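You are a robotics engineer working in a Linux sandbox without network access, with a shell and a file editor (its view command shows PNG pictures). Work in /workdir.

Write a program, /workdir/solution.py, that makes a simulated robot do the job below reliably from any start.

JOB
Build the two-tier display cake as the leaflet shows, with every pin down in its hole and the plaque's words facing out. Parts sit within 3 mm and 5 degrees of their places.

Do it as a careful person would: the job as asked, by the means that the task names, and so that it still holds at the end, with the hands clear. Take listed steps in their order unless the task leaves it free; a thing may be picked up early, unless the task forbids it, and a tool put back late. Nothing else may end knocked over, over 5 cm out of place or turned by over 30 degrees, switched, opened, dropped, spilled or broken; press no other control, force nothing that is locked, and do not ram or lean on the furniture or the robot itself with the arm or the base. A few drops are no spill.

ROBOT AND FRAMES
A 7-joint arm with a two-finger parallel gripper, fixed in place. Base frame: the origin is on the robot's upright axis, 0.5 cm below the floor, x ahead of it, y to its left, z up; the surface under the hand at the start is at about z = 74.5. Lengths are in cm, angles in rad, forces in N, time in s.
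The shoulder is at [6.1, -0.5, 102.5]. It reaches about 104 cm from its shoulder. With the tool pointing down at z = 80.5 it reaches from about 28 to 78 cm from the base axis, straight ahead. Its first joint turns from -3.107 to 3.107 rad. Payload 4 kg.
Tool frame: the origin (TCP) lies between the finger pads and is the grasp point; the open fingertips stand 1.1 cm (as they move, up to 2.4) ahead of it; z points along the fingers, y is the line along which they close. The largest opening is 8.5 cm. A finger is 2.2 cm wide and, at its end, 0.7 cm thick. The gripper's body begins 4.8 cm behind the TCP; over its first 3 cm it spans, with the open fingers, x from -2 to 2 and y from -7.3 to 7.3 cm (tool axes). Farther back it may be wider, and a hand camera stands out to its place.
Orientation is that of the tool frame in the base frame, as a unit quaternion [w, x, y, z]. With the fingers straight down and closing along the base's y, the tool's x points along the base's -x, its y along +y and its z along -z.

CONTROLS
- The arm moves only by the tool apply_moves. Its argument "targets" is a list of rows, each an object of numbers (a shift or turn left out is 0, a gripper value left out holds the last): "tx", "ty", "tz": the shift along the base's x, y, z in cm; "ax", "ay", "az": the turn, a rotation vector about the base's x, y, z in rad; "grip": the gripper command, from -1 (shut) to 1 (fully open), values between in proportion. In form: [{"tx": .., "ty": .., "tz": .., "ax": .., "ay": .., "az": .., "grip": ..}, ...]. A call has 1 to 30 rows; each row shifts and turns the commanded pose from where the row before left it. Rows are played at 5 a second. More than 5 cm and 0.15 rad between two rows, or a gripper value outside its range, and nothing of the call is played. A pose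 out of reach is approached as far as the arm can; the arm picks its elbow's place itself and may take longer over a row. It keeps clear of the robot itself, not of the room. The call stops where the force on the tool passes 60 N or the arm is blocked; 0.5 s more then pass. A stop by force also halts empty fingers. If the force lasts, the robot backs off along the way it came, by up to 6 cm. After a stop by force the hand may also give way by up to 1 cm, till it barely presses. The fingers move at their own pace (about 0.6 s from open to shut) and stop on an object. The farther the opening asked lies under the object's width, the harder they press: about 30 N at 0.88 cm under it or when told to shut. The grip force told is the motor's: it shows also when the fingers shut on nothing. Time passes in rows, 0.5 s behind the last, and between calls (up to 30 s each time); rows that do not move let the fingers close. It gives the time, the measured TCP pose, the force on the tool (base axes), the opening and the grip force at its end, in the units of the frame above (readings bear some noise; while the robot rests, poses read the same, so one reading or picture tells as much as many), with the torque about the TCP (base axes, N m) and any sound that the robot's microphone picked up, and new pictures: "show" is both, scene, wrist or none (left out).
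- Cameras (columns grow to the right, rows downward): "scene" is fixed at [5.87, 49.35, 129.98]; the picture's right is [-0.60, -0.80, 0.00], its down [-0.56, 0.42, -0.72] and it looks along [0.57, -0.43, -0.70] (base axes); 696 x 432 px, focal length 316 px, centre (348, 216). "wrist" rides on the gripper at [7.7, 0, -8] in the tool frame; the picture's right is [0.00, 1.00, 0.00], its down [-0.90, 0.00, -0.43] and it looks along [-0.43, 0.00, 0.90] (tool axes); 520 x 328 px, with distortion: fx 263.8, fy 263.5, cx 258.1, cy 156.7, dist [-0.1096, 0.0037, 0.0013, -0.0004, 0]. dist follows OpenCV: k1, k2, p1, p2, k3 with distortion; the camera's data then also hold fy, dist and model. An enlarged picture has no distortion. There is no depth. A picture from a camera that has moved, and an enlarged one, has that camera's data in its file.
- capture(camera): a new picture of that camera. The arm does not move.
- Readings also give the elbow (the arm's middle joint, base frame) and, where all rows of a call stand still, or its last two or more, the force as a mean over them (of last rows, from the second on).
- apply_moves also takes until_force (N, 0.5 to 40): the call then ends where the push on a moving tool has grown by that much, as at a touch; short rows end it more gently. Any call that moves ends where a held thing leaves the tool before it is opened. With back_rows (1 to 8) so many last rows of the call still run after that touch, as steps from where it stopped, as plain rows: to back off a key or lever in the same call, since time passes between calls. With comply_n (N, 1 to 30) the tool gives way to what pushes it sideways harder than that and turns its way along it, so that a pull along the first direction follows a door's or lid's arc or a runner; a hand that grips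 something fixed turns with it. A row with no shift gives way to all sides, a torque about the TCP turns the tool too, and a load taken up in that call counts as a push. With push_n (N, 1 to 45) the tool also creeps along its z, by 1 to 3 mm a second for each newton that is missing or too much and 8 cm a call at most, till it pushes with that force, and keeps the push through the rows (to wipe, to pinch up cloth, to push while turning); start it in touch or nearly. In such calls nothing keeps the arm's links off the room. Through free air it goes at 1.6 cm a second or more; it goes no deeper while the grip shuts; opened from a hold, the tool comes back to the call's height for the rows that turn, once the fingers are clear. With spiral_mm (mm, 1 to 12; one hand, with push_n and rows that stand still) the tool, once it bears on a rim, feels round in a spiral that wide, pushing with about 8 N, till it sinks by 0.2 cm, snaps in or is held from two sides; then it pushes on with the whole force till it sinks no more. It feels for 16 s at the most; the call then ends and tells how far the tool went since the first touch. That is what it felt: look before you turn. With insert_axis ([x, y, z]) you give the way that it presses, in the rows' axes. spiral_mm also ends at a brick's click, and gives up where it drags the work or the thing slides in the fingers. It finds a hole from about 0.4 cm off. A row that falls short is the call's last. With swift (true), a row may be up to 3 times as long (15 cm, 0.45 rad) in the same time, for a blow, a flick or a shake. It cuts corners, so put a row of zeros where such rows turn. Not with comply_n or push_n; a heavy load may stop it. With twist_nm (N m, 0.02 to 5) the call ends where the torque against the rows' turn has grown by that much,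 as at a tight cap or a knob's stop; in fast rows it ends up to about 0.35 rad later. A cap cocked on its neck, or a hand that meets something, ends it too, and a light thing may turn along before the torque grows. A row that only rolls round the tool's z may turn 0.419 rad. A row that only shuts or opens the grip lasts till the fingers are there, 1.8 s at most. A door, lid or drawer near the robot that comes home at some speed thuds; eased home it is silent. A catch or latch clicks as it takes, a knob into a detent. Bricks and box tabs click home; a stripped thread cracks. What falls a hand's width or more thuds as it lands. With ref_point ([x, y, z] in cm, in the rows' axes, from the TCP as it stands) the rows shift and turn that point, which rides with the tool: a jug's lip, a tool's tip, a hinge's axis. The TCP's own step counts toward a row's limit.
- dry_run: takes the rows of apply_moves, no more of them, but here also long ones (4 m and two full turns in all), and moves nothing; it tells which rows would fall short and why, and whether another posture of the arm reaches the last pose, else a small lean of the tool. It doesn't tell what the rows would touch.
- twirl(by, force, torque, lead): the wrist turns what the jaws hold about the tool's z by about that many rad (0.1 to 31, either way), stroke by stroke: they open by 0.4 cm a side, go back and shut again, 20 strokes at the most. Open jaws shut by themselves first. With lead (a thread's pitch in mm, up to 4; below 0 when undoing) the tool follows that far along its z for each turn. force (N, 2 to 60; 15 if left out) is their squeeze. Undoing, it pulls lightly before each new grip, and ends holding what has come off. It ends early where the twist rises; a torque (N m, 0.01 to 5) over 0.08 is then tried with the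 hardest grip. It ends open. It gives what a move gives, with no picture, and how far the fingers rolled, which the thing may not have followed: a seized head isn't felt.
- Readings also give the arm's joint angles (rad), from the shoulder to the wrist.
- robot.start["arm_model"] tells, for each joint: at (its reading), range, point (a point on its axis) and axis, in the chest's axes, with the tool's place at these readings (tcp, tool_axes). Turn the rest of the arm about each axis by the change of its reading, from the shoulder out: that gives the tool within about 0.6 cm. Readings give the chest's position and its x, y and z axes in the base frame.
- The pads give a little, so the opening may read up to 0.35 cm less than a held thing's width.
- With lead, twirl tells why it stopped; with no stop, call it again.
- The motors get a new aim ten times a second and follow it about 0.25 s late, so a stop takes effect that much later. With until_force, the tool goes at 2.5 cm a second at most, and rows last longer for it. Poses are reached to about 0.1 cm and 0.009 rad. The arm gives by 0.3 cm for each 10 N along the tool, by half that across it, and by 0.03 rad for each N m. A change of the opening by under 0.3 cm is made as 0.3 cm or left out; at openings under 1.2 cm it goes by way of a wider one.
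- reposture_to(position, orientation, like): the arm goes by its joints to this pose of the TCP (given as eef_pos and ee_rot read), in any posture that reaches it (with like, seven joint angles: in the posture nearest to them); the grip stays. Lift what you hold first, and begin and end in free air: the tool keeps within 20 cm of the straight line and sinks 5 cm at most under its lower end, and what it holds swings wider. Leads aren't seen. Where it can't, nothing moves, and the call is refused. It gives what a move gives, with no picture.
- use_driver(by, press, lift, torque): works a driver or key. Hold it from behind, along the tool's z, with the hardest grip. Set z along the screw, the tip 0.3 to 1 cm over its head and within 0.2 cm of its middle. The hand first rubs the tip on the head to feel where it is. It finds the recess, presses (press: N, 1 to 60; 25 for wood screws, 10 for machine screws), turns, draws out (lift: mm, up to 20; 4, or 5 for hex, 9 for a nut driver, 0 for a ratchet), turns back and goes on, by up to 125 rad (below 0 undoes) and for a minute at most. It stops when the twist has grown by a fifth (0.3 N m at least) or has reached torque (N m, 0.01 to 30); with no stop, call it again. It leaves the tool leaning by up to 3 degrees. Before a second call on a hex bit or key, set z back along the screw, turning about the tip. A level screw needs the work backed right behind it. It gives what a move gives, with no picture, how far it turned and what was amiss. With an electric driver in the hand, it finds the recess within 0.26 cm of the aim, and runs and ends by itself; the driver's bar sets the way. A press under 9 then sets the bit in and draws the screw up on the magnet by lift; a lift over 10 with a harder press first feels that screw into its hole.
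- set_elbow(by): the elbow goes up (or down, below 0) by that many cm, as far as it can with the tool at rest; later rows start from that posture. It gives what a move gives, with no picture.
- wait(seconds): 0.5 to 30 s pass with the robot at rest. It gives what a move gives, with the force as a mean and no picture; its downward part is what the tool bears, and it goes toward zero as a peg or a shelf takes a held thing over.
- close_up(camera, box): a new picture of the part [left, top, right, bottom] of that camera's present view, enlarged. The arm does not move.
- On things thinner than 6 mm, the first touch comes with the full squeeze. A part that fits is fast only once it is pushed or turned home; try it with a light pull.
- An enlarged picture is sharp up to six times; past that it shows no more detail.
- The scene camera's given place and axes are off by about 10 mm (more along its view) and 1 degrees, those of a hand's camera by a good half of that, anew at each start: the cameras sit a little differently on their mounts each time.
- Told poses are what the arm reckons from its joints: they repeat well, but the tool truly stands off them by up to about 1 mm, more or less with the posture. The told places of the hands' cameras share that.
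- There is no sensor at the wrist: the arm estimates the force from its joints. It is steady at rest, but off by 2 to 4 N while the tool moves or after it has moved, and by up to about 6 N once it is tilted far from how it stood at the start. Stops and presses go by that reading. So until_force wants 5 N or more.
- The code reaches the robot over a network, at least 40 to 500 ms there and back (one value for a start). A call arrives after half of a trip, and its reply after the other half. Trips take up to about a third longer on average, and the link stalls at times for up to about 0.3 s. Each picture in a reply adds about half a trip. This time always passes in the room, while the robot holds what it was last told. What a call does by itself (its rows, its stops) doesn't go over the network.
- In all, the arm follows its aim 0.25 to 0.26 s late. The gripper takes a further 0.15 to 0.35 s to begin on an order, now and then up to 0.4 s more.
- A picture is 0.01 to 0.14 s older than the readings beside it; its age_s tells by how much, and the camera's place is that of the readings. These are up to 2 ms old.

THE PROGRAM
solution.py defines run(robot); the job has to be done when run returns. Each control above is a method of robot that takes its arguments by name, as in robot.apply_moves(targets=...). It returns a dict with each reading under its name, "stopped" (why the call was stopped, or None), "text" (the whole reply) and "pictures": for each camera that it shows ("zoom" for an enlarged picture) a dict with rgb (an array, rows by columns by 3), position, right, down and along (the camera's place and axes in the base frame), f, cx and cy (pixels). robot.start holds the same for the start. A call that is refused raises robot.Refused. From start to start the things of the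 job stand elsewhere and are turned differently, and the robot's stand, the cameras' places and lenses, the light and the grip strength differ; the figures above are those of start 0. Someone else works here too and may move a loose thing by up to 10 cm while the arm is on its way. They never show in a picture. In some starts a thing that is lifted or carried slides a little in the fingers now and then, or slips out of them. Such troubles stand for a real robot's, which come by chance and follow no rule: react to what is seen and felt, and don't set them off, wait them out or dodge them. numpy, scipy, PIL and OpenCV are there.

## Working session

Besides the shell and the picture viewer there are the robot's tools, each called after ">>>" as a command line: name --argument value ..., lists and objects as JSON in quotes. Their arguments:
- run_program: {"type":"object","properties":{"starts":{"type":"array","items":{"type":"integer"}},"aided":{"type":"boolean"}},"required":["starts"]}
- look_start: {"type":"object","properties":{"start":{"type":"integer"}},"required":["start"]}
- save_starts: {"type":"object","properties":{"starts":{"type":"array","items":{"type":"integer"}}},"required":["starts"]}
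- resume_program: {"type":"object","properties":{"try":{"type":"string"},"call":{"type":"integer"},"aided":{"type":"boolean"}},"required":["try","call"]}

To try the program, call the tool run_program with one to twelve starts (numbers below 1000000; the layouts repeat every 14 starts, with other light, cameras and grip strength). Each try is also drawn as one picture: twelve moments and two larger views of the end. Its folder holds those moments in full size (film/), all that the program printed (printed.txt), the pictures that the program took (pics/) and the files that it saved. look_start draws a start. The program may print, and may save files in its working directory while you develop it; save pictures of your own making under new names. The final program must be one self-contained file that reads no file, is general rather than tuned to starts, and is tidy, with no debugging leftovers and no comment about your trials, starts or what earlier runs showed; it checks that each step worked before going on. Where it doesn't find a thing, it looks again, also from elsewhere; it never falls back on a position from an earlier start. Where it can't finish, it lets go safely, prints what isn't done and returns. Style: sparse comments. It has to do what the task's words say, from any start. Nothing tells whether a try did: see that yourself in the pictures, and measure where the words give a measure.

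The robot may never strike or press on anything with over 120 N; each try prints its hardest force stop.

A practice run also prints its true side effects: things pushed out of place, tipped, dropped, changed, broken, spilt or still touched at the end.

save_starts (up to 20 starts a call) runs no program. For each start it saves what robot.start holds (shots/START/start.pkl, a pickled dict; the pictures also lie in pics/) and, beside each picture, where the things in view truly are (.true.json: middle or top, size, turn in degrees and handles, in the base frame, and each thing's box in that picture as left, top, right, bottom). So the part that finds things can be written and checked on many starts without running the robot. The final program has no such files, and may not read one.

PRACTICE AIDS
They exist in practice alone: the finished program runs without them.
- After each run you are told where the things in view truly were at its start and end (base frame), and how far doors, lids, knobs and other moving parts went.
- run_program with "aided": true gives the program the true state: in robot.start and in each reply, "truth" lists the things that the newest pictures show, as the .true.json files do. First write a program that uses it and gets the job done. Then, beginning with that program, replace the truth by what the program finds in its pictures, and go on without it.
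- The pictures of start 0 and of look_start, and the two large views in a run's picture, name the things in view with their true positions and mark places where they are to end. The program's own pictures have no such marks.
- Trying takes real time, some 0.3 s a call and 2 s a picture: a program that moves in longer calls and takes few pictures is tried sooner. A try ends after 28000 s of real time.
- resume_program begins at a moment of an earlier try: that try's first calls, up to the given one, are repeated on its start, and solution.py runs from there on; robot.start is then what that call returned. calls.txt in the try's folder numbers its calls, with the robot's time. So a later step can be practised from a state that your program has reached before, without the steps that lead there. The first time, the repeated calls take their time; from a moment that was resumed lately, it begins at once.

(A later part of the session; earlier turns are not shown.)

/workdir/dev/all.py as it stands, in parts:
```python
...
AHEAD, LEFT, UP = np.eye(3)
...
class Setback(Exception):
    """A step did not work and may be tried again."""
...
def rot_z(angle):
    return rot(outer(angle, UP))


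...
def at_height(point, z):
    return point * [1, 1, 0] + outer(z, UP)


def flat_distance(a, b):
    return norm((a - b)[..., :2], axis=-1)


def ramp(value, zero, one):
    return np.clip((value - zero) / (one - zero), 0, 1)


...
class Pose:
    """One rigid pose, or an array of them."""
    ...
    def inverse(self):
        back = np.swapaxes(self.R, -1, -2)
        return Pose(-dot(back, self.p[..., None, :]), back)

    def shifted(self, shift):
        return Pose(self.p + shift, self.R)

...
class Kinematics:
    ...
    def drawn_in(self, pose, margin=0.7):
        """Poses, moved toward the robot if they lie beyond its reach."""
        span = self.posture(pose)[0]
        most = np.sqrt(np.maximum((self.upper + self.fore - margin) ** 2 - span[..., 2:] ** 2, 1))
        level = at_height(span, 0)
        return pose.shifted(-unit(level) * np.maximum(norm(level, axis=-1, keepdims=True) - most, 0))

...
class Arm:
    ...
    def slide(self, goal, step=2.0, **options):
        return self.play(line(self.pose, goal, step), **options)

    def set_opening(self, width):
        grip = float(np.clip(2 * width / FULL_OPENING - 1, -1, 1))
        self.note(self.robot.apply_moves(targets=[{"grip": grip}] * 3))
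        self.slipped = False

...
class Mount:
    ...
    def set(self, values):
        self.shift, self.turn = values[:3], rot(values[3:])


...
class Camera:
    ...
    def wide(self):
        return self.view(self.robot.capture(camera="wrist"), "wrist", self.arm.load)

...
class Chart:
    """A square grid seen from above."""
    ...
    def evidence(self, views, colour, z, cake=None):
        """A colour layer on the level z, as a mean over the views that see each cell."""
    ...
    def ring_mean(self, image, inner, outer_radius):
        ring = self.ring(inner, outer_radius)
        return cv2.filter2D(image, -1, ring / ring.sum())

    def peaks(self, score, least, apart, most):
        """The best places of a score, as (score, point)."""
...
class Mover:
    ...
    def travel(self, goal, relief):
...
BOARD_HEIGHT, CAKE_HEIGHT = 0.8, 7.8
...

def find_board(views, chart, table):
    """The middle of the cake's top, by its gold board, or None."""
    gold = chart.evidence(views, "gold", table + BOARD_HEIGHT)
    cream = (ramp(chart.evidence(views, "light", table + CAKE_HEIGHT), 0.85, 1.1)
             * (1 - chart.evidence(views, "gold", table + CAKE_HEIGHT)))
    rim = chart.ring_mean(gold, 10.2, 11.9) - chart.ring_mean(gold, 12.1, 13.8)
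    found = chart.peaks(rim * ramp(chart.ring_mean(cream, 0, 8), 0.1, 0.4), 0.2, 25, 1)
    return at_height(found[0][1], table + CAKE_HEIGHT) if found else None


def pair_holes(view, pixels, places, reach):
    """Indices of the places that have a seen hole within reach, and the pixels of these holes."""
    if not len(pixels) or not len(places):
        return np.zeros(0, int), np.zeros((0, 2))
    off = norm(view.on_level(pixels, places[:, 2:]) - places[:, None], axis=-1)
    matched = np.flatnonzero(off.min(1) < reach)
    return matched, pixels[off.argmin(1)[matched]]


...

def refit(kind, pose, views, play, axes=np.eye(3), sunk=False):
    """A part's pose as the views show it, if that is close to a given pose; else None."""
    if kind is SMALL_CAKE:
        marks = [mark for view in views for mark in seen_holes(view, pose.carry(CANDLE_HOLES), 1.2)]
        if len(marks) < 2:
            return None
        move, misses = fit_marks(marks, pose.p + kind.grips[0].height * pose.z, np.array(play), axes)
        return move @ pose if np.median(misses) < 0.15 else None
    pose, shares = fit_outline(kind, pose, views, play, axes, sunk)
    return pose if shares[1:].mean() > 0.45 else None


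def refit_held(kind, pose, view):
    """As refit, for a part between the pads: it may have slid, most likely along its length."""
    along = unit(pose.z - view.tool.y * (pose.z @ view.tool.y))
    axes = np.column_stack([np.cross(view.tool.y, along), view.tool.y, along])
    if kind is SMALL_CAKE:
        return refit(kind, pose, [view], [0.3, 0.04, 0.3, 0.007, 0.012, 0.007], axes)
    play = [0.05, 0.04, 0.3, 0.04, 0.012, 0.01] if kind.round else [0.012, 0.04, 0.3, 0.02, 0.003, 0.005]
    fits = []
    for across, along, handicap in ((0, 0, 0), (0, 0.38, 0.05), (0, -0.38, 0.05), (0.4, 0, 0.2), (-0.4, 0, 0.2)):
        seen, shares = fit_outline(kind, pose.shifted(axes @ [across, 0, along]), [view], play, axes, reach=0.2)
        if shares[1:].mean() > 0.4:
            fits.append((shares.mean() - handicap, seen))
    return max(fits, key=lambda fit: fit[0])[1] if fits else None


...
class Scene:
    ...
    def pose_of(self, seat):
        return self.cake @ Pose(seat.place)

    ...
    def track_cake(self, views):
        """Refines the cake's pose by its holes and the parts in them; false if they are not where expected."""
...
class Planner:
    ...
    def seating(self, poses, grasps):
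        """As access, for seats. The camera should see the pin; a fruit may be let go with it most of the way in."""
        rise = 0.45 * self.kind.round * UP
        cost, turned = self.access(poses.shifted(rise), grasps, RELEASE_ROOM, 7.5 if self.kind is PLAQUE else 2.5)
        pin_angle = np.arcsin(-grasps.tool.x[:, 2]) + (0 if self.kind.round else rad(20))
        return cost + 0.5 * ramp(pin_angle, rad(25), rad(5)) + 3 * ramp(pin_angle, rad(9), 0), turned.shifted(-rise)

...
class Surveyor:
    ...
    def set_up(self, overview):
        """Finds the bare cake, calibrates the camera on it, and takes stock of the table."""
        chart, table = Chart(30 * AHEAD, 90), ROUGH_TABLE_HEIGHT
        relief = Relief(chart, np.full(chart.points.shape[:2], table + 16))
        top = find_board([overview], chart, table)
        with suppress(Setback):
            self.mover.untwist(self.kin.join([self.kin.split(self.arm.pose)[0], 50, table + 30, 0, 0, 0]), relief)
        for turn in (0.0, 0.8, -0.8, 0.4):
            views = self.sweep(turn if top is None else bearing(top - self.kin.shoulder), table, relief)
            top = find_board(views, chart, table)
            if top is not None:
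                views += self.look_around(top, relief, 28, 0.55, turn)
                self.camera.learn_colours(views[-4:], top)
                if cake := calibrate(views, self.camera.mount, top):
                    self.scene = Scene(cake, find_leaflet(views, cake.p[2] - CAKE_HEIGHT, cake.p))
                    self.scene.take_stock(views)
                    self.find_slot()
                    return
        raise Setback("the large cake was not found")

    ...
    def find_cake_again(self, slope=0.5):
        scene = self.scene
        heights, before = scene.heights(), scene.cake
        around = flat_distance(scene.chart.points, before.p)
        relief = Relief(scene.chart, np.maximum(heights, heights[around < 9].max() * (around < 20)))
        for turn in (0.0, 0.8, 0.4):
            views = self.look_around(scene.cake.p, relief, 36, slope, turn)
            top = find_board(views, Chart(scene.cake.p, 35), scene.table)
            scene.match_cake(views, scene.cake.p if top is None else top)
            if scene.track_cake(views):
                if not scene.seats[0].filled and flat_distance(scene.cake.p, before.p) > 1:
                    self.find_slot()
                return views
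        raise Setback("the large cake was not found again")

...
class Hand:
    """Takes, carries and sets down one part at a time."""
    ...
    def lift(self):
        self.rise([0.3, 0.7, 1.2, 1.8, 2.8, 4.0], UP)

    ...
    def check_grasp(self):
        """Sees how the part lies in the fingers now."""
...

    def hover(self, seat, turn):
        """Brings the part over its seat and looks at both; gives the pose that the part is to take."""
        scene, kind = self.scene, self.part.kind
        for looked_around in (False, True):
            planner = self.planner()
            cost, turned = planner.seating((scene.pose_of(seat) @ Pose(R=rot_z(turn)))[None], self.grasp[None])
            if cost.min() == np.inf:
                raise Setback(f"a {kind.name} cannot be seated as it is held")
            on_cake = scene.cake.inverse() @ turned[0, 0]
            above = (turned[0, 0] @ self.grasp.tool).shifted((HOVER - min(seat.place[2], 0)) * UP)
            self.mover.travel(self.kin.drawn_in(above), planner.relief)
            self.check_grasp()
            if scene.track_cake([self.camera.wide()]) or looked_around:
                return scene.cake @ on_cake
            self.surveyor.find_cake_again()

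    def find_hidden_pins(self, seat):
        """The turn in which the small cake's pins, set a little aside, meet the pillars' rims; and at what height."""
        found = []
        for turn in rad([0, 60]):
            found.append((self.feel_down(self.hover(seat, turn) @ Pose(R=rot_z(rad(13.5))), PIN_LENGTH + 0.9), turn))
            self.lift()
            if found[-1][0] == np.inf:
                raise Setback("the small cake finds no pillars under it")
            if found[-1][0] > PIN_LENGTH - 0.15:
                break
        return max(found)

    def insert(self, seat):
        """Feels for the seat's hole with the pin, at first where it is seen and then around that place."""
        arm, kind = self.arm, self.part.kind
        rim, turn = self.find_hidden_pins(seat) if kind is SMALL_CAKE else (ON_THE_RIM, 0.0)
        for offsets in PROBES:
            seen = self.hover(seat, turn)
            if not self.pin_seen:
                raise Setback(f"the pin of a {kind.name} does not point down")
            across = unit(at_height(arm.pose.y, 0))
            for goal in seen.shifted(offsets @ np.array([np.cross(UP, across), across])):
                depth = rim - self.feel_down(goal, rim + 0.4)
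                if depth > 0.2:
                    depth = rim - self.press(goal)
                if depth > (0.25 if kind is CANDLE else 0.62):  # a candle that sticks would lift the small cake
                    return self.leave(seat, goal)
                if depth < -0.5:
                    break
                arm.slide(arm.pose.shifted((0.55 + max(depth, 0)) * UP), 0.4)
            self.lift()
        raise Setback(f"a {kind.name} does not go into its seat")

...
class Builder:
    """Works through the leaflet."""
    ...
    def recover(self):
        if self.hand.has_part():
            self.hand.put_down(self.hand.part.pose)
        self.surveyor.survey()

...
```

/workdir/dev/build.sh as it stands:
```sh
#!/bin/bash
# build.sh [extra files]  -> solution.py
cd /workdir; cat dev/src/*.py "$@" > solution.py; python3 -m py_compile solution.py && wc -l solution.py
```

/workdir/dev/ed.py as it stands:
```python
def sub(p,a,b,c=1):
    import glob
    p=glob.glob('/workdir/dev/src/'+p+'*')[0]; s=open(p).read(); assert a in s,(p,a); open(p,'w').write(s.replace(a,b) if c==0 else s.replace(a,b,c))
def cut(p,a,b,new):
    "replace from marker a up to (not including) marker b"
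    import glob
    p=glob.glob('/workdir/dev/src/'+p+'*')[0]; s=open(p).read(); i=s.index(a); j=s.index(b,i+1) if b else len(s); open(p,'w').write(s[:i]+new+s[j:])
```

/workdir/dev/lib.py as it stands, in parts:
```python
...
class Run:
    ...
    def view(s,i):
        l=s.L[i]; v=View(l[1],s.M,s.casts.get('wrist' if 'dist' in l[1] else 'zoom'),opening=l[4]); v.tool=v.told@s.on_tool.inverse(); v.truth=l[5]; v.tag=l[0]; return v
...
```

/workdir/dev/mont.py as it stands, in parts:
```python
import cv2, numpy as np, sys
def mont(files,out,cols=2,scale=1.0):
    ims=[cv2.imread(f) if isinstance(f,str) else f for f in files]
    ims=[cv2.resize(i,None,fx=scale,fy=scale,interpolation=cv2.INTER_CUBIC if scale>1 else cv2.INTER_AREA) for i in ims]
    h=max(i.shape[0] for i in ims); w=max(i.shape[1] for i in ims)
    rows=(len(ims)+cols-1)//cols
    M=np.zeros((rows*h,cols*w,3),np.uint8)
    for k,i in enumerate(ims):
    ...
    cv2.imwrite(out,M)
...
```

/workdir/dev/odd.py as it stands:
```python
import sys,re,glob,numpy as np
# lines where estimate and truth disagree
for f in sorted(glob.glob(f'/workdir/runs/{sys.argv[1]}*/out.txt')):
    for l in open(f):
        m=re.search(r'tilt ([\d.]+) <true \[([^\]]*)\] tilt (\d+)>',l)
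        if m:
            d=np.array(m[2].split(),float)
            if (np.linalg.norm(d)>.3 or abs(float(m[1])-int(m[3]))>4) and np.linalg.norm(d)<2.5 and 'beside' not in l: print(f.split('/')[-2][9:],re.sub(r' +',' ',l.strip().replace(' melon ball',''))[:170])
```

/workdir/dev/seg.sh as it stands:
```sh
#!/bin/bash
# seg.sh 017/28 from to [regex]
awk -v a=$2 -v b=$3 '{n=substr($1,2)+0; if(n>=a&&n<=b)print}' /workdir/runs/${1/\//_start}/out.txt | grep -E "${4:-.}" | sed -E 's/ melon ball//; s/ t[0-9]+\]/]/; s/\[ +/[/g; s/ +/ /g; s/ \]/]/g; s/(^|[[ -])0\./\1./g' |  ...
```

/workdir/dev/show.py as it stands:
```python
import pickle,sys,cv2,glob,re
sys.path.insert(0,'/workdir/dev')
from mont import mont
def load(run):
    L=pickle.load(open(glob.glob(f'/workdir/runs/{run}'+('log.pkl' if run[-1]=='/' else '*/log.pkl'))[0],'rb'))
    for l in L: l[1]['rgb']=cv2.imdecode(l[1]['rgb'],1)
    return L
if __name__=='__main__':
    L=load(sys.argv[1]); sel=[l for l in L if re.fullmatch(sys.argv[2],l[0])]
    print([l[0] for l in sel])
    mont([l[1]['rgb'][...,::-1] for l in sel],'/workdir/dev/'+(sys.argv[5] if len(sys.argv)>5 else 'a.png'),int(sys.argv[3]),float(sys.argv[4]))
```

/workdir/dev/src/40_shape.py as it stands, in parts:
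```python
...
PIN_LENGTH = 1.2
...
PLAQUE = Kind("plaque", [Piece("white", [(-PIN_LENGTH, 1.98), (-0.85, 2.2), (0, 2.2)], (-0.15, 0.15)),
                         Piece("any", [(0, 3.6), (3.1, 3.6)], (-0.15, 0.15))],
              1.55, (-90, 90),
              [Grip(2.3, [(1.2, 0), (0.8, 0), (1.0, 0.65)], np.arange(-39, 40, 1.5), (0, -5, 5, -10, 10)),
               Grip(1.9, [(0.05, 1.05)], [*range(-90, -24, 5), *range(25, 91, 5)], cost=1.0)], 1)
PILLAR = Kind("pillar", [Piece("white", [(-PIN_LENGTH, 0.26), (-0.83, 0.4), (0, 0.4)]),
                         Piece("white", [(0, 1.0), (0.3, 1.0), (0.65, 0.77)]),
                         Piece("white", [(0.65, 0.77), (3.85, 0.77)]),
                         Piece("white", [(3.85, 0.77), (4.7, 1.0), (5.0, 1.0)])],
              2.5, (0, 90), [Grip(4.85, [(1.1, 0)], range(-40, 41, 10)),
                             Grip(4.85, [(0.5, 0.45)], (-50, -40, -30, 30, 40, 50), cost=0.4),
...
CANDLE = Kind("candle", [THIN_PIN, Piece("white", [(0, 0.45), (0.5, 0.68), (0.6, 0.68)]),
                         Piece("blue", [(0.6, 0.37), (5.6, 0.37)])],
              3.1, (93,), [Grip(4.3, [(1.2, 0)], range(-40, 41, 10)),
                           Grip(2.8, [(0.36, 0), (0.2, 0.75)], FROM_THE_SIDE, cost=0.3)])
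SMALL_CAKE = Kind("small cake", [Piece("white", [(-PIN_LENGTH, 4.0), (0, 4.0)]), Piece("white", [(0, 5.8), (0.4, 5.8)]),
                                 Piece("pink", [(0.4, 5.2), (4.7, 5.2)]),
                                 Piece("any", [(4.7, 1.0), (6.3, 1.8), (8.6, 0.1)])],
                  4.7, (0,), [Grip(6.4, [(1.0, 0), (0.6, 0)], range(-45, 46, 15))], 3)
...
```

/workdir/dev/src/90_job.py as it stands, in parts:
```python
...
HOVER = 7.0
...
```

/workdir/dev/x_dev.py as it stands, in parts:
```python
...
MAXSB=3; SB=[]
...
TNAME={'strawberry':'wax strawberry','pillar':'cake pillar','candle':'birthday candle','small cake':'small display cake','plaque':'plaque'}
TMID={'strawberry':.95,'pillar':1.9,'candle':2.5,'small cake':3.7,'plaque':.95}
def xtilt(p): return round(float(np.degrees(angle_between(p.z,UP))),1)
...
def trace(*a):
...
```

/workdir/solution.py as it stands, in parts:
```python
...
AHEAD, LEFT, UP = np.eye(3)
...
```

```bash
cd /workdir/dev && python3 - <<'EOF'
from ed import *
cut('70_','def find_board(','def pair_holes','''def find_board(views, chart, table_heights):
    """The middle of the cake's top, by its gold board on a table of one of the heights; or None."""
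    found = []
    for table in table_heights:
        gold = chart.evidence(views, "gold", table + BOARD_HEIGHT)
        cream = (ramp(chart.evidence(views, "light", table + CAKE_HEIGHT), 0.85, 1.1)
                 * (1 - chart.evidence(views, "gold", table + CAKE_HEIGHT)))
        rim = chart.ring_mean(gold, 10.2, 11.9) - chart.ring_mean(gold, 12.1, 13.8)
        found += [(score, at_height(point, table + CAKE_HEIGHT))
                  for score, point in chart.peaks(rim * ramp(chart.ring_mean(cream, 0, 8), 0.1, 0.4), 0.2, 25, 1)]
    return max(found, key=lambda find: find[0])[1] if found else None


''')
sub('85_','''        top = find_board([overview], chart, table)
''','''        heights = table + np.array([-2.4, 0, 2.0])
        top = find_board([overview], chart, heights)
''')
sub('85_','top = find_board(views, chart, table)','top = find_board(views, chart, heights)')
sub('85_','Chart(scene.cake.p, 35), scene.table)','Chart(scene.cake.p, 35), [scene.table])')
EOF
cd ..; cat > dev/t3.py <<'EOF'
from lib import *
for n in ['022_start%d'%n for n in(44,29,35,42)]:
    r=Run(n); r.M.set(np.zeros(6)); r.casts={}; t=time.time()
    print(n,find_board([r.view(i) for i in range(2,14)],Chart(30*AHEAD,90),74.5+np.array([-2.4,0,2]))-r.cake.p,time.time()-t)
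EOF
python3 dev/t3.py; python3 dev/odd.py 022 | cut -c1-150 | head -50
```

```text
022_start44 [ 0.3   1.15 -1.22] 3.7182869911193848
022_start29 [-0.12  0.18  0.63] 3.2228729724884033
022_start35 [ 0.57  0.31 -1.63] 3.6522462368011475
022_start42 [ 0.23 -0.04  0.76] 3.3682873249053955
29 [553 p185 t1091] in hand candle [ 47.5 -33.44 101.64] tilt 0.6 <true [-0.01 0.05 -0.34] tilt 1> [0. 0.04 0.01] [-0.04 0.01 0.01]
35 [685 p220 t1421] in hand small cake [47.29 55.58 98.01] tilt 0.8 <true [-0.09 0.1 0.39] tilt 9> [ 0.13 -0.01 0.3 ] [ 0.02 -0.36 -0.38]
35 [692 p222 t1430] in hand small cake [47.07 55.54 98.42] tilt 0.3 <true [-0.07 0.16 0.28] tilt 8> [ 0.15 -0.01 0.27] [ 0.01 -0.35 -0.38]
35 [705 p224 t1451] seated False small cake [47.02 55.85 91.4 ] tilt 0.0 <true [-0.32 0.05 0.5 ] tilt 7> [-0.29 0.04 0.32]
35 [746 p237 t1544] measured candle [49.92 34.01 79.25] tilt 0.3 <true [-0.02 -0.02 -0.35] tilt 0> 2
35 [810 p258 t1662] measured candle [61.04 18.65 79.2 ] tilt 0.1 <true [ 0.05 -0.05 -0.3 ] tilt 0> 2
37 [83 p34 t177] in hand strawberry [28.5 36.94 79.86] tilt 110.0 <true [-0.2 -0.16 0.16] tilt 110> [-0. 0. -0.11] [-0.09 -0.22 -0.2 ]
37 [103 p39 t216] in hand strawberry [33.66 60.82 79.86] tilt 111.1 <true [-0.29 -0.11 0.15] tilt 110> [ 0. -0.01 -0.05] [ 0.12 -0.18 -0.17]
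37 [146 p52 t299] in hand strawberry [33.65 60.58 79.89] tilt 111.1 <true [-0.28 -0.08 0.12] tilt 109> [ 0.02 -0. -0.04] [-0.18 -0.2 0.26]
37 [281 p94 t567] in hand green [43.68 54.8 79.74] tilt 111.0 <true [-0.18 -0.12 0.26] tilt 111> [-0.09 -0. 0.02] [-0.26 -0.04 0.65]
40 [299 p102 t681] measured green [16.11 46.8 75.24] tilt 101.3 <true [ 0.02 -0.03 0.16] tilt 111> 3
40 [307 p104 t698] in hand green [16.15 46.71 79.26] tilt 101.3 <true [-0.04 0.05 0.13] tilt 111> [0.03 0.02 0.02] [ 0.39 -0.05 -3.15]
40 [610 p205 t1354] measured candle [44.58 15.83 79.38] tilt 0.3 <true [ 0.11 -0.03 -0.28] tilt 0> 2
40 [619 p207 t1373] in hand candle [44.74 15.86 83.32] tilt 0.7 <true [-0.05 0.04 -0.32] tilt 0> [ 0.01 -0. 0.05] [-0.68 0.01 0.12]
40 [676 p226 t1491] measured candle [51. -2.08 79.41] tilt 0.3 <true [-0.01 0.07 -0.31] tilt 0> 2
40 [684 p228 t1508] in hand candle [50.89 -2.01 83.41] tilt 0.3 <true [ 0.01 0.01 -0.31] tilt 0> [ 0. 0.01 -0.01] [ 0.02 0.04 -0. ]
41 [355 p119 t696] in hand orange [59.17 25.3 89.68] tilt 0.6 <true [ 0.04 -0.09 0.87] tilt 3> None None
42 [557 p184 t1247] measured candle [43.24 1.18 79.22] tilt 0.2 <true [-0.04 0.02 -0.42] tilt 0> 2
42 [565 p186 t1260] in hand candle [43.25 1.25 83.21] tilt 0.4 <true [-0.06 -0.05 -0.41] tilt 0> [ 0. -0.01 0.01] [ 0.03 0.05 -0.01]
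42 [568 p187 t1270] in hand candle [ 51.75 26.1 101.49] tilt 0.3 <true [ 0.05 0.1 -0.49] tilt 0> [-0.01 0.01 -0.04] [ 0.3 -0. -0.05]
42 [602 p198 t1334] measured candle [ 41.14 -17.7 79.19] tilt 0.2 <true [-0.05 -0. -0.39] tilt 0> 2
42 [610 p200 t1349] in hand candle [ 41.09 -17.78 83.29] tilt 0.2 <true [ 0.01 0.08 -0.49] tilt 0> [-0. 0.01 -0.04] [ 0.11 0.06 -0.02]
42 [613 p201 t1360] in hand candle [ 55.72 21.2 101.44] tilt 0.1 <true [ 0.09 -0. -0.44] tilt 0> [-0.01 0. -0.04] [ 0.06 0.01 -0.01]
44 [597 p211 t1126] measured candle [48.77 4.61 78.84] tilt 0.0 <true [-0.07 0.09 -0.34] tilt 0> 2
44 [605 p213 t1142] in hand candle [48.63 4.49 82.94] tilt 0.3 <true [ 0.07 0.11 -0.44] tilt 0> [-0.04 0.04 -0.1 ] [-0.04 0. 0.01]
44 [607 p214 t1146] in hand candle [ 41.45 50.44 100.93] tilt 0.1 <true [-0.05 0.16 -0.43] tilt 0> [-0.04 0.04 -0.13] [-0.3 0.02 0.11]
44 [639 p225 t1198] measured candle [46.5 23.52 78.89] tilt 0.3 <true [-0.09 -0.02 -0.39] tilt 0> 2
44 [647 p227 t1212] in hand candle [46.49 23.32 82.94] tilt 0.5 <true [-0.08 0.08 -0.54] tilt 0> [-0.02 0.03 -0.09] [-0.3 0.04 0.05]
44 [649 p228 t1215] in hand candle [ 40.35 44.18 101.1 ] tilt 0.1 <true [-0.15 0.01 -0.5 ] tilt 1> [-0.02 0.03 -0.11] [-0.24 0.01 0.04]
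44 [661 p232 t1231] measured candle [40.34 43.99 94.24] tilt 0.5 <true [-0.04 0. -0.34] tilt 1> 2
```

```bash
cd /workdir; sed -i "s/'candle':2.5/'candle':2.15/" dev/x_dev.py; W=140 dev/seg.sh 022/35 668 742; grep -h -A2 "in hand candle" runs/02[12]*/out.txt | grep felt | sed -E 's/.*felt \[ *\S+ +\S+ +([-0-9.]+).*/\1/' | sort -n | tail -22 | tr '\n' ' '; for s in 29 40 42 44; do echo; grep -A14 "measured small" runs/022_start$s/out.txt | grep -E "plan|felt|in hand" | sed -E 's/.*felt \[ *\S+ +\S+ +([-0-9.]+).*/f\1/; s/.*in hand.*tilt (\S+) <true.*tilt (\S+)>.*/t\1\/\2/; s/.*(lean.*)skew.*/\1/' | tr '\n' ' '; done
```

```text
[668 p213] felt [-.07 .05 .06] True F[.5 -.4 -1.1]
[670 p213] set_elbow [.56 .69 -.6 1.33 .45 .71 3.03]
[672 p213] reposture_to [1.14 .59 .47 .93 -.26 1.68 -2.]
[674 p214] in hand small cake [47.28 55.5 98.27] tilt .2 <true [.03 -.01 .03] tilt 0> [.04 .03 -.02] [.01 .04 .09]
[683 p219] track 39 40 [.07 .02 -.1] [.12 .12 .12 .2]
[685 p220] in hand small cake [47.29 55.58 98.01] tilt .8 <true [-.09 .1 .39] tilt 9> [.13 -.01 .3] [.02 -.36 -.38]
[686 p221] track 2 2 [-.08 .03 .07] [.04 .04]
[688 p221] felt [.03 .03 .95] True F[-.8 -.3 -.5]
[692 p222] in hand small cake [47.07 55.54 98.42] tilt .3 <true [-.07 .16 .28] tilt 8> [.15 -.01 .27] [.01 -.35 -.38]
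[693 p223] track 2 2 [.02 .08 .04] [.02 .02]
[695 p223] felt [-.05 .09 .96] True F[-1.7 .5 -1.8]
[698 p223] felt [-. .01 .94] True F[.1 . -1.9]
[701 p223] felt [.09 -.03 .26] True F[-.7 .5 -.5]
[702 p223] press [-.04 .01 .24] F[-.8 -.2 5.2]
[705 p224] seated False small cake [47.02 55.85 91.4] tilt .0 <true [-.32 .05 .5] tilt 7> [-.29 .04 .32]
[710 p226] measured small cake [46.71 55.78 91.84] tilt 6.8 <true [-.03 -. .05] tilt 7> 2
[710 p226] plan cost .48 lean 37 gamma 30 skew 0 gc .00 room 1.3 seat [. . 5.13]
[715 p227] last look [.01 -.01 .]
[717 p227] gripped 3.43 3.5 [.08 .07 .13]
[719 p228] in hand small cake [46.75 55.73 95.89] tilt 6.9 <true [-.07 .05 .01] tilt 7> [.06 . -.03] [.03 -.01 .03]
[721 p229] in hand small cake [47.12 55.59 98.35] tilt .3 <true [-.03 .11 .05] tilt 1> [.07 . -.05] [.04 .05 .08]
[722 p230] track 3 3 [.08 -.04 -.02] [.01 .02 .02]
[724 p230] felt [. .07 .96] True F[.2 .5 -1.5]
[728 p231] in hand small cake [47.13 55.44 98.29] tilt .3 <true [.07 .05 .01] tilt 0> [.06 . -.04] [. .06 .02]
[729 p232] track 2 2 [.03 -.14 -.09] [.03 .03]
[731 p232] felt [-.08 .05 .14] True F[. 1.5 .4]
[735 p233] in hand small cake [47.26 55.52 98.47] tilt .4 <true [-.05 .08 .03] tilt 0> [.08 .01 -.06] [.01 .05 .1]
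[736 p234] track 3 3 [-.01 .11 -.04] [.01 .02 .04]
[738 p234] felt [-.05 -.04 .1] True F[-.1 .8 -1.8]
[739 p234] press [.08 -.01 .08] F[.1 -3.2 5.6]
[742 p235] seated True small cake [47.19 55.54 91.33] tilt .0 <true [.01 -.04 .07] tilt 0> [.05 .01 .06]
0.23 0.24 0.25 0.25 0.28 0.28 0.29 0.31 0.32 0.32 0.32 0.33 0.36 0.38 0.38 0.39 0.47 0.5 0.53 0.54 0.93 0.99 
lean 30 gamma 30  t0.3/0 t0.2/0 f0.91 t0.4/1 t0.2/1 f-0.1 t0.3/0 f0.91 
lean 31 gamma 30  t0.5/0 t0.3/1 t0.3/1 f0.03 t0.2/0 f0.94 t0.2/1 f-0.12 
lean 15 gamma 15  t0.0/0 t0.4/1 t0.2/0 f0.08 t0.1/0 f0.92 t0.3/0 
lean 15 gamma 15  t0.4/0 t0.1/0 f0.07 t0.4/1 f1. t0.3/1 f0.09 
```

```bash
cd /workdir/dev && python3 - <<'EOF'
from ed import *
cut('90_','    def hover(','    def find_hidden_pins','''    def see_cake(self, relief):
        """Checks the cake's place from above a seat; the small cake hides it there, so that is moved to each side."""
        above, views = self.arm.pose, [self.camera.wide()]
        if self.part.kind is SMALL_CAKE:
            for side in (-1, 1):
                with suppress(Setback):
                    self.mover.travel(self.kin.drawn_in(above.shifted(side * 11 * above.y + 3 * UP)), relief)
                    views.append(self.camera.wide())
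            self.mover.travel(above, relief)
        return self.scene.track_cake(views)

    def hover(self, seat, turn):
        """Brings the part over its seat and looks at both; gives the pose that the part is to take."""
        scene, kind = self.scene, self.part.kind
        for looked_around in (False, True):
            planner = self.planner()
            cost, turned = planner.seating((scene.pose_of(seat) @ Pose(R=rot_z(turn)))[None], self.grasp[None])
            if cost.min() == np.inf:
                raise Setback(f"a {kind.name} cannot be seated as it is held")
            on_cake = scene.cake.inverse() @ turned[0, 0]
            above = (turned[0, 0] @ self.grasp.tool).shifted((HOVER - min(seat.place[2], 0)) * UP)
            self.mover.travel(self.kin.drawn_in(above), planner.relief)
            if self.see_cake(planner.relief) or looked_around:
                self.check_grasp()
                return scene.cake @ on_cake
            if kind is SMALL_CAKE:  # it would swing in the fingers while the hand looks around
                raise Setback("the large cake has been moved")
            self.surveyor.find_cake_again()

''')
sub('90_','PIN_LENGTH + 0.9), turn))','PIN_LENGTH + 0.6), turn))')
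sub('90_','if found[-1][0] > PIN_LENGTH - 0.15:','if found[-1][0] > 0.8:')
sub('90_','if depth > 0.2:','if depth > (-0.3 if kind is CANDLE else 0.2):')
sub('90_','else 0.62):','else 0.58):')
sub('74_','((0, 0, 0), (0, 0.38, 0.05), (0, -0.38, 0.05), (0.4, 0, 0.2), (-0.4, 0, 0.2))','SLIDES')
sub('74_','''def refit(kind''','''# Across and along a held part, with a handicap for each.
SLIDES = [(0, 0, 0), (0, 0.38, 0.05), (0, -0.38, 0.05), (0, 0.76, 0.12), (0, -0.76, 0.12), (0.4, 0, 0.2), (-0.4, 0, 0.2)]


def refit(kind''')
EOF
cd ..; dev/build.sh dev/x_dev.py; cat dev/t_held.py | head -30
```

```text
2207 solution.py
from lib import *
import re
TN={'strawberry':'wax strawberry','small cake':'small display'}; TMID={'strawberry':.95,'pillar':1.9,'candle':2.15,'small cake':3.7,'plaque':.95}
rows={}
for d in sorted(glob.glob(f'/workdir/runs/{sys.argv[1]}*')):
    r=Run(os.path.basename(d)); S=states(r); lines={int(l[1:].split()[0]):l for l in open(d+'/out.txt') if 'in hand' in l}
    for s in S:
        if s['tag']!='in hand' or not re.search(sys.argv[2],s['part'][0][0]): continue
        k=KINDS[s['part'][0][0]]; seen=Pose(*s['part'][0][1]); v=r.view(s['pic']); m=re.findall(r'\[([^\]]*)\]',lines[s['n']])
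        pose=seen
        if 'None' not in lines[s['n']][-12:]:
            dp,dr=(np.array(x.split(),float) for x in m[-2:]); pose=k.about(k.centre(seen)-v.tool.R@dp,rot(-v.tool.R@rad(dr))@seen.R)
        if pose.z[2]<.9: continue
        a=refit_held(k,pose,v); b=refit_held(k,pose.shifted(-.38*pose.z),v)
        A=np.column_stack([np.cross(v.tool.y,UP),v.tool.y,UP]); g=round(np.degrees(np.arcsin(-v.tool.x@pose.z)))
        if a is None or b is None: print(d[-11:],s['n'],k.name,g,'None',a is None,b is None); continue
        c=a.p+a.z*TMID.get(k.name,.7); T=[(t['centre']-c)@A for t in v.truth or [] if TN.get(k.name,k.name) in t['name'] and norm(t['centre']-c)<1.5]
        rows.setdefault(k.name,[]).append(np.r_[(a.p-pose.p)@A,(b.p-a.p)@A,T[0] if T else [np.nan]*3])
        if norm(a.p-pose.p)>.22 or norm(a.p-b.p)>.15: print(d[-11:],s['n'],k.name[:6],g,rows[k.name][-1])
for k,x in rows.items(): print(k,len(x),np.nanmean(x,0),np.nanstd(x,0))
```

```bash
cd /workdir
cat > dev/x_drop.py <<'EOF'

# practice only: let parts fall to exercise the recovery
DROPS={'plaque':[1],'pillar':[1],'candle':[1,3,5,7]}; ONLY=(PLAQUE,PILLAR,SMALL_CAKE,CANDLE); MAXSB=5; LIFTS={}
Builder.undone=lambda self:[s for s in self.scene.seats if not s.filled and s.kind in ONLY]
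xfill=Builder.fill
def fill(self,kind):
    global ONLY
    try: xfill(self,kind)
    except Abort:
        if kind is not PLAQUE: raise
        ONLY=ONLY[1:]; SB.clear(); self.recover()
Builder.fill=fill
xgrip=Hand.grip
def grip(self,part,plan):
    xgrip(self,part,plan); n=LIFTS[part.kind.name]=LIFTS.get(part.kind.name,0)+1
    if n in DROPS.get(part.kind.name,[]) and part.pose.z[2]>.9 and flat_distance(part.centre,self.scene.cake.p)>13:
        self.lift(); self.arm.slide(self.arm.pose.shifted(np.array([1.,.5*n,2.]))); self.arm.set_opening(self.grasp.width+.8); self.arm.set_opening(self.grasp.width-.9); trace('DROPPED')
Hand.grip=grip
EOF
cat dev/x_dev.py dev/x_drop.py > /tmp/x.py; dev/build.sh /tmp/x.py
```

```text
2225 solution.py
```

>>> run_program --starts '[37,44,45,46,47,48]' --aided true

```text
start 37: the program ran to its end; ended at 1888 s after 988 calls; force stops 0; side effects: none; picture: runs/023_start37/film.png
truly, at the start (base frame, cm): large display cake middle [53.2, 15.9, 78.6], turned -87.0 degrees; wax strawberry middle [68.6, 41.5, 76.1], turned -160.0 degrees; green melon ball middle [43.1, 54.7, 76.2], turned 80.0 degrees; orange melon ball middle [40.5, 33.0, 75.7], turned 106.0 degrees; wax strawberry middle [28.6, 36.9, 76.0], turned 102.0 degrees; green melon ball middle [42.1, 51.9, 76.5], turned -168.0 degrees; orange melon ball middle [35.6, 27.7, 75.7], turned 61.0 degrees; wax strawberry middle [35.1, 47.2, 76.1], turned -171.0 degrees; green melon ball middle [34.5, 33.0, 75.8], turned -122.0 degrees; orange melon ball middle [65.6, 36.5, 76.0], turned -84.0 degrees; cake pillar middle [32.3, -6.3, 77.8], turned 76.0 degrees; cake pillar middle [38.0, 5.9, 77.8], turned 128.0 degrees; cake pillar middle [31.8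, 14.0, 77.8], turned -164.0 degrees; small display cake middle [64.3, -7.2, 79.6], turned 34.0 degrees; birthday candle middle [39.6, -23.6, 79.2], turned 91.0 degrees; birthday candle middle [44.1, -5.1, 79.2], turned 91.0 degrees
truly, at the end (base frame, cm): large display cake middle [53.2, 15.9, 78.6], turned -87.0 degrees; wax strawberry middle [68.6, 41.5, 76.1], turned -160.0 degrees; green melon ball middle [43.1, 54.7, 76.2], turned 80.0 degrees; orange melon ball middle [40.5, 33.0, 75.7], turned 106.0 degrees; wax strawberry middle [28.6, 36.9, 76.0], turned 102.0 degrees; green melon ball middle [42.1, 51.9, 76.5], turned -168.0 degrees; orange melon ball middle [35.6, 27.7, 75.7], turned 61.0 degrees; wax strawberry middle [35.1, 47.2, 76.1], turned -171.0 degrees; green melon ball middle [34.5, 33.0, 75.8], turned -122.0 degrees; orange melon ball middle [65.6, 36.5, 76.0], turned -84.0 degrees; cake pillar middle [51.6, 12.6, 84.2], turned -30.0 degrees; cake pillar middle [51.3, 18.9, 84.2], turned 12.0 degrees; cake pillar middle [56.9, 16.1, 84.2], turned 77.0 degrees; small display cake middle [53.3, 15.9, 91.3], turned -87.0 degrees; birthday candle middle [39.9, -27.0, 76.8], turned 178.0 degrees; birthday candle middle [43.6, 3.8, 75.3], turned -86.0 degrees
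[72 p31 t140] SETBACK a plaque slipped out of the fingers
[126 p57 t250] SETBACK a plaque is not where it was seen
[183 p83 t372] SETBACK a plaque is not where it was seen
[236 p108 t480] SETBACK a plaque cannot be gripped where it lies
[293 p134 t597] SETBACK a plaque is not where it was seen
[356 p160 t724] SETBACK a pillar slipped out of the fingers
[527 p222 t1034] SETBACK a candle slipped out of the fingers
[609 p254 t1180] SETBACK a candle slipped out of the fingers
[691 p286 t1327] SETBACK a candle slipped out of the fingers
[773 p318 t1482] SETBACK the fingers missed a candle
[827 p344 t1582] SETBACK a candle is not where it was seen
[876 p367 t1673] SETBACK the arm stopped on its way (None)
[931 p393 t1777] SETBACK a candle is not where it was seen
[987 p419 t1885] SETBACK a candle is not where it was seen
[988 p419 t1888] END 7 real 1469 cpu 405

start 44: the program ran to its end; ended at 1466 s after 841 calls; force stops 0; side effects: none; picture: runs/023_start44/film.png
truly, at the start (base frame, cm): large display cake middle [42.7, 46.9, 77.3], turned -71.0 degrees; wax strawberry middle [14.2, 47.8, 74.7], turned 175.0 degrees; green melon ball middle [21.1, 54.6, 76.1], turned -10.0 degrees; orange melon ball middle [10.2, 68.4, 74.4], turned 8.0 degrees; wax strawberry middle [7.2, 72.0, 74.6], turned 126.0 degrees; green melon ball middle [32.1, 75.4, 74.4], turned -124.0 degrees; orange melon ball middle [18.1, 75.9, 75.1], turned 123.0 degrees; wax strawberry middle [19.7, 73.3, 74.7], turned -132.0 degrees; green melon ball middle [26.9, 50.2, 74.4], turned 10.0 degrees; orange melon ball middle [37.1, 28.1, 74.4], turned -139.0 degrees; cake pillar middle [39.1, 7.4, 76.5], turned 86.0 degrees; cake pillar middle [72.6, 17.0, 76.5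], turned 50.0 degrees; cake pillar middle [33.2, 17.6, 76.5], turned 24.0 degrees; small display cake middle [59.0, 28.1, 78.3], turned -71.0 degrees; birthday candle middle [48.7, 4.7, 77.9], turned 111.0 degrees; birthday candle middle [46.4, 23.5, 77.9], turned 111.0 degrees
truly, at the end (base frame, cm): large display cake middle [42.7, 46.9, 77.3], turned -71.0 degrees; wax strawberry middle [14.2, 47.8, 74.7], turned 175.0 degrees; green melon ball middle [21.1, 54.6, 76.1], turned -10.0 degrees; orange melon ball middle [10.2, 68.4, 74.4], turned 8.0 degrees; wax strawberry middle [7.2, 72.0, 74.6], turned 126.0 degrees; green melon ball middle [32.1, 75.4, 74.4], turned -124.0 degrees; orange melon ball middle [18.1, 75.9, 75.1], turned 123.0 degrees; wax strawberry middle [19.7, 73.3, 74.7], turned -132.0 degrees; green melon ball middle [26.9, 50.2, 74.4], turned 10.0 degrees; orange melon ball middle [37.1, 28.1, 74.4], turned -139.0 degrees; cake pillar middle [46.1, 48.1, 82.9], turned -164.0 degrees; cake pillar middle [40.0, 49.2, 82.9], turned -52.0 degrees; cake pillar middle [42.1, 43.3, 82.9], turned -101.0 degrees; small display cake middle [42.8, 46.8, 90.0], turned -71.0 degrees; birthday candle middle [47.0, 7.9, 76.2], turned 34.0 degrees; birthday candle middle [46.4, 46.1, 93.3], turned -94.0 degrees
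[73 p31 t145] SETBACK a plaque slipped out of the fingers
[166 p65 t325] SETBACK a pillar slipped out of the fingers
[340 p130 t626] SETBACK a candle slipped out of the fingers
[426 p162 t770] SETBACK a candle slipped out of the fingers
[514 p194 t912] SETBACK a candle slipped out of the fingers
[568 p220 t1002] SETBACK a candle is not where it was seen
[667 p257 t1167] SETBACK a candle is not where it was seen
[724 p283 t1266] SETBACK a candle is not where it was seen
[784 p309 t1373] SETBACK a candle is not where it was seen
[838 p332 t1461] SETBACK the arm stopped on its way (None)
[839 p332 t1462] SETBACK the arm stopped on its way (None)
[841 p332 t1466] END 8 real 1099 cpu 187

start 45: the program ran to its end; ended at 1424 s after 724 calls; force stops 0; side effects: cake candle on the floor; picture: runs/023_start45/film.png
truly, at the start (base frame, cm): large display cake middle [63.3, 17.7, 77.1], turned -87.0 degrees; wax strawberry middle [69.6, 56.8, 74.5], turned -2.0 degrees; green melon ball middle [64.4, 36.3, 75.0], turned 151.0 degrees; orange melon ball middle [65.5, 41.4, 74.2], turned -64.0 degrees; wax strawberry middle [40.2, 26.3, 74.5], turned 78.0 degrees; green melon ball middle [32.1, 49.3, 74.2], turned 152.0 degrees; orange melon ball middle [50.7, 22.5, 74.2], turned 119.0 degrees; wax strawberry middle [40.0, 4.4, 74.5], turned 54.0 degrees; green melon ball middle [28.7, 51.4, 74.4], turned -99.0 degrees; orange melon ball middle [66.9, 30.2, 74.7], turned -127.0 degrees; cake pillar middle [47.9, -0.9, 76.3], turned 17.0 degrees; cake pillar middle [45.3, -11.6, 76.3], turned 15.0 degrees; cake pillar middle [73.7, 0.9, 76.3], turned -157.0 degrees; small display cake middle [84.5, -0.2, 78.1], turned -87.0 degrees; birthday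 candle middle [59.9, -24.6, 77.7], turned 112.0 degrees; birthday candle middle [57.4, -5.8, 77.7], turned 112.0 degrees
truly, at the end (base frame, cm): large display cake middle [63.3, 17.7, 77.1], turned -87.0 degrees; wax strawberry middle [69.6, 56.8, 74.5], turned -2.0 degrees; green melon ball middle [64.4, 36.3, 75.0], turned 151.0 degrees; orange melon ball middle [65.5, 41.4, 74.2], turned -64.0 degrees; wax strawberry middle [40.2, 26.3, 74.5], turned 78.0 degrees; green melon ball middle [32.1, 49.3, 74.2], turned 152.0 degrees; orange melon ball middle [50.7, 22.5, 74.2], turned 119.0 degrees; green melon ball middle [28.7, 51.4, 74.4], turned -99.0 degrees; orange melon ball middle [66.9, 30.2, 74.7], turned -127.0 degrees; cake pillar middle [61.7, 14.5, 82.7], turned -92.0 degrees; cake pillar middle [61.3, 20.8, 82.7], turned 131.0 degrees; small display cake middle [63.4, 17.7, 89.8], turned -87.0 degrees; birthday candle middle [63.1, 21.4, 93.1], turned -5.0 degrees; birthday candle middle [41.3, 4.0, 73.8], turned -153.0 degrees; birthday candle middle [66.7, 16.1, 93.1], turned 175.0 degrees; birthday candle middle [59.4, -14.6, 76.0], turned 141.0 degrees
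[70 p31 t149] SETBACK a plaque slipped out of the fingers
[157 p65 t332] SETBACK a pillar slipped out of the fingers
[338 p131 t703] SETBACK a candle slipped out of the fingers
[421 p163 t852] SETBACK a candle slipped out of the fingers
[504 p195 t1013] SETBACK a candle slipped out of the fingers
[558 p221 t1114] SETBACK a candle is not where it was seen
[613 p247 t1213] SETBACK a candle is not where it was seen
[668 p273 t1316] SETBACK a candle is not where it was seen
[723 p299 t1417] SETBACK a candle is not where it was seen
[724 p299 t1424] END 7 real 1066 cpu 174

start 46: the program ran to its end; ended at 2527 s after 1184 calls; force stops 0; side effects: none; picture: runs/023_start46/film.png
truly, at the start (base frame, cm): large display cake middle [45.4, 45.9, 78.4], turned -57.0 degrees; wax strawberry middle [13.0, 73.5, 75.8], turned 128.0 degrees; green melon ball middle [35.1, 33.1, 76.3], turned -150.0 degrees; orange melon ball middle [6.1, 59.6, 75.8], turned 158.0 degrees; wax strawberry middle [20.1, 34.9, 75.9], turned 46.0 degrees; green melon ball middle [12.2, 50.5, 76.3], turned 168.0 degrees; orange melon ball middle [29.4, 87.7, 76.3], turned 82.0 degrees; wax strawberry middle [23.0, 85.6, 75.9], turned 32.0 degrees; green melon ball middle [44.7, 61.8, 75.5], turned -20.0 degrees; orange melon ball middle [39.0, 57.1, 76.3], turned 127.0 degrees; cake pillar middle [37.9, 10.1, 77.6], turned 46.0 degrees; cake pillar middle [36.2, 17.7, 77.6], turned -83.0 degrees; cake pillar middle [61.1, 1.8, 77.6], turned -175.0 degrees; small display cake middle [68.8, 27.6, 79.4], turned -34.0 degrees; birthday candle middle [50.5, 6.8, 79.0], turned 122.0 degrees; birthday candle middle [44.7, 24.9, 79.0], turned 122.0 degrees
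truly, at the end (base frame, cm): large display cake middle [45.5, 45.9, 78.4], turned -57.0 degrees; wax strawberry middle [13.0, 73.5, 75.8], turned 128.0 degrees; green melon ball middle [35.1, 33.1, 76.3], turned -150.0 degrees; orange melon ball middle [6.1, 59.6, 75.8], turned 158.0 degrees; wax strawberry middle [20.1, 34.9, 75.9], turned 46.0 degrees; green melon ball middle [12.2, 50.5, 76.3], turned 168.0 degrees; orange melon ball middle [29.4, 87.7, 76.3], turned 82.0 degrees; wax strawberry middle [23.0, 85.6, 75.9], turned 32.0 degrees; green melon ball middle [44.7, 61.8, 75.5], turned -20.0 degrees; orange melon ball middle [39.0, 57.1, 76.3], turned 127.0 degrees; cake pillar middle [48.4, 47.8, 84.0], turned -169.0 degrees; cake pillar middle [45.6, 42.3, 84.0], turned 174.0 degrees; cake pillar middle [42.2, 47.5, 84.0], turned -37.0 degrees; small display cake middle [45.4, 45.9, 91.1], turned -57.0 degrees; birthday candle middle [47.5, 10.2, 77.3], turned 14.0 degrees; birthday candle middle [43.4, 49.0, 94.4], turned -70.0 degrees
[72 p31 t156] SETBACK a plaque slipped out of the fingers
[131 p57 t291] SETBACK a plaque is not where it was seen
[185 p83 t415] SETBACK a plaque is not where it was seen
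[241 p109 t541] SETBACK a plaque is not where it was seen
[301 p135 t678] SETBACK a plaque is not where it was seen
[363 p161 t813] SETBACK a pillar slipped out of the fingers
[557 p230 t1215] SETBACK a candle slipped out of the fingers
[611 p256 t1325] SETBACK a candle is not where it was seen
[668 p282 t1447] SETBACK a candle is not where it was seen
[756 p314 t1634] SETBACK a candle slipped out of the fingers
[837 p346 t1790] SETBACK a candle slipped out of the fingers
[959 p390 t2040] SETBACK a candle is not where it was seen
[1014 p416 t2164] SETBACK a candle is not where it was seen
[1071 p442 t2288] SETBACK a candle is not where it was seen
[1130 p468 t2415] SETBACK a candle is not where it was seen
[1183 p494 t2522] SETBACK a candle is not where it was seen
[1184 p494 t2527] END 8 real 1813 cpu 442

start 47: the program ran to its end; ended at 1623 s after 833 calls; force stops 0; side effects: none; picture: runs/023_start47/film.png
truly, at the start (base frame, cm): large display cake middle [40.8, 43.6, 78.8], turned -55.0 degrees; wax strawberry middle [34.8, 60.7, 76.3], turned -145.0 degrees; green melon ball middle [12.6, 50.8, 76.7], turned -95.0 degrees; orange melon ball middle [4.5, 54.9, 76.7], turned -138.0 degrees; wax strawberry middle [27.6, 73.3, 76.2], turned -150.0 degrees; green melon ball middle [-4.5, 70.1, 75.9], turned 142.0 degrees; orange melon ball middle [10.4, 78.3, 75.9], turned 66.0 degrees; wax strawberry middle [41.2, 63.9, 76.3], turned -176.0 degrees; green melon ball middle [28.6, 38.1, 76.7], turned -10.0 degrees; orange melon ball middle [16.3, 35.4, 75.9], turned 158.0 degrees; cake pillar middle [37.9, 11.2, 78.0], turned 27.0 degrees; cake pillar middle [64.4, -1.3, 78.0], turned -16.0 degrees; cake pillar middle [30.4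, 24.2, 78.0], turned -16.0 degrees; small display cake middle [65.2, 34.0, 79.8], turned 49.0 degrees; birthday candle middle [51.5, 4.5, 79.4], turned 125.0 degrees; birthday candle middle [44.7, 22.2, 79.4], turned 125.0 degrees
truly, at the end (base frame, cm): large display cake middle [40.8, 43.6, 78.8], turned -55.0 degrees; wax strawberry middle [34.8, 60.7, 76.3], turned -145.0 degrees; green melon ball middle [12.6, 50.8, 76.7], turned -95.0 degrees; orange melon ball middle [4.5, 54.9, 76.7], turned -138.0 degrees; wax strawberry middle [27.6, 73.3, 76.2], turned -150.0 degrees; green melon ball middle [-4.5, 70.1, 75.9], turned 142.0 degrees; orange melon ball middle [10.4, 78.3, 75.9], turned 66.0 degrees; wax strawberry middle [41.2, 63.9, 76.3], turned -176.0 degrees; green melon ball middle [28.6, 38.1, 76.7], turned -10.0 degrees; orange melon ball middle [16.3, 35.4, 75.9], turned 158.0 degrees; cake pillar middle [43.8, 45.7, 84.4], turned 64.0 degrees; small display cake middle [40.9, 43.6, 91.5], turned -175.0 degrees; birthday candle middle [57.7, 10.2, 76.9], turned -64.0 degrees; birthday candle middle [53.7, 26.8, 75.5], turned -2.0 degrees; birthday candle middle [44.6, 43.9, 94.8], turned 176.0 degrees; birthday candle middle [38.7, 46.6, 94.8], turned -35.0 degrees
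[72 p31 t156] SETBACK a plaque slipped out of the fingers
[166 p65 t358] SETBACK a pillar slipped out of the fingers
[344 p127 t710] SETBACK a candle slipped out of the fingers
[430 p159 t870] SETBACK a candle slipped out of the fingers
[519 p191 t1033] SETBACK a candle slipped out of the fingers
[595 p224 t1174] SETBACK a candle is not where it was seen
[657 p250 t1294] SETBACK a candle is not where it was seen
[713 p276 t1396] SETBACK a candle is not where it was seen
[772 p302 t1506] SETBACK a candle is not where it was seen
[832 p328 t1617] SETBACK a candle is not where it was seen
[833 p328 t1623] END 8 real 1159 cpu 177

start 48: the program ran to its end; ended at 2035 s after 985 calls; force stops 0; side effects: none; picture: runs/023_start48/film.png
truly, at the start (base frame, cm): large display cake middle [45.7, 52.4, 77.4], turned 125.0 degrees; wax strawberry middle [41.8, 71.2, 74.8], turned -77.0 degrees; green melon ball middle [25.6, 48.5, 74.5], turned -36.0 degrees; orange melon ball middle [14.5, 55.7, 75.2], turned -108.0 degrees; wax strawberry middle [19.7, 83.4, 74.8], turned -168.0 degrees; green melon ball middle [11.9, 55.4, 75.2], turned -179.0 degrees; orange melon ball middle [12.1, 52.9, 74.7], turned 122.0 degrees; wax strawberry middle [27.5, 84.5, 74.8], turned 5.0 degrees; green melon ball middle [5.9, 73.5, 75.2], turned 30.0 degrees; orange melon ball middle [32.2, 49.4, 75.2], turned -24.0 degrees; cake pillar middle [31.5, 28.4, 76.6], turned 171.0 degrees; cake pillar middle [28.8, 33.1, 76.6], turned 72.0 degrees; cake pillar middle [63.8, 14.8, 76.6], turned 126.0 degrees; small display cake middle [58.7, 35.2, 78.4], turned -125.0 degrees; birthday candle middle [48.9, 11.0, 78.0], turned 128.0 degrees; birthday candle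 middle [41.3, 28.3, 78.0], turned 128.0 degrees
truly, at the end (base frame, cm): large display cake middle [45.7, 52.4, 77.4], turned 125.0 degrees; wax strawberry middle [41.8, 71.2, 74.8], turned -77.0 degrees; green melon ball middle [25.6, 48.5, 74.5], turned -36.0 degrees; orange melon ball middle [14.5, 55.7, 75.2], turned -108.0 degrees; wax strawberry middle [19.7, 83.4, 74.8], turned -168.0 degrees; green melon ball middle [11.9, 55.4, 75.2], turned -179.0 degrees; orange melon ball middle [12.1, 52.9, 74.7], turned 122.0 degrees; wax strawberry middle [27.5, 84.5, 74.8], turned 5.0 degrees; green melon ball middle [5.9, 73.5, 75.2], turned 30.0 degrees; orange melon ball middle [32.2, 49.4, 75.2], turned -24.0 degrees; cake pillar middle [49.1, 50.9, 83.0], turned -60.0 degrees; small display cake middle [45.7, 52.4, 90.1], turned 5.0 degrees; birthday candle middle [49.4, 52.7, 93.4], turned 44.0 degrees; birthday candle middle [51.9, 27.7, 74.1], turned 128.0 degrees; birthday candle middle [49.2, 29.5, 74.1], turned 110.0 degrees; birthday candle middle [42.0, 52.0, 93.4], turned -167.0 degrees
[73 p31 t162] SETBACK a plaque slipped out of the fingers
[132 p57 t288] SETBACK a plaque is not where it was seen
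[187 p83 t408] SETBACK a plaque is not where it was seen
[244 p109 t533] SETBACK a plaque is not where it was seen
[302 p135 t656] SETBACK a plaque is not where it was seen
[364 p161 t790] SETBACK a pillar slipped out of the fingers
[549 p227 t1158] SETBACK a candle slipped out of the fingers
[633 p259 t1324] SETBACK a candle slipped out of the fingers
[681 p281 t1418] SETBACK the arm stopped on its way (None)
[770 p313 t1591] SETBACK a candle slipped out of the fingers
[824 p339 t1698] SETBACK a candle is not where it was seen
[878 p362 t1807] SETBACK the arm stopped on its way (None)
[935 p388 t1928] SETBACK a candle is not where it was seen
[983 p410 t2026] SETBACK the arm stopped on its way (None)
[985 p410 t2035] END 6 real 1525 cpu 401
```

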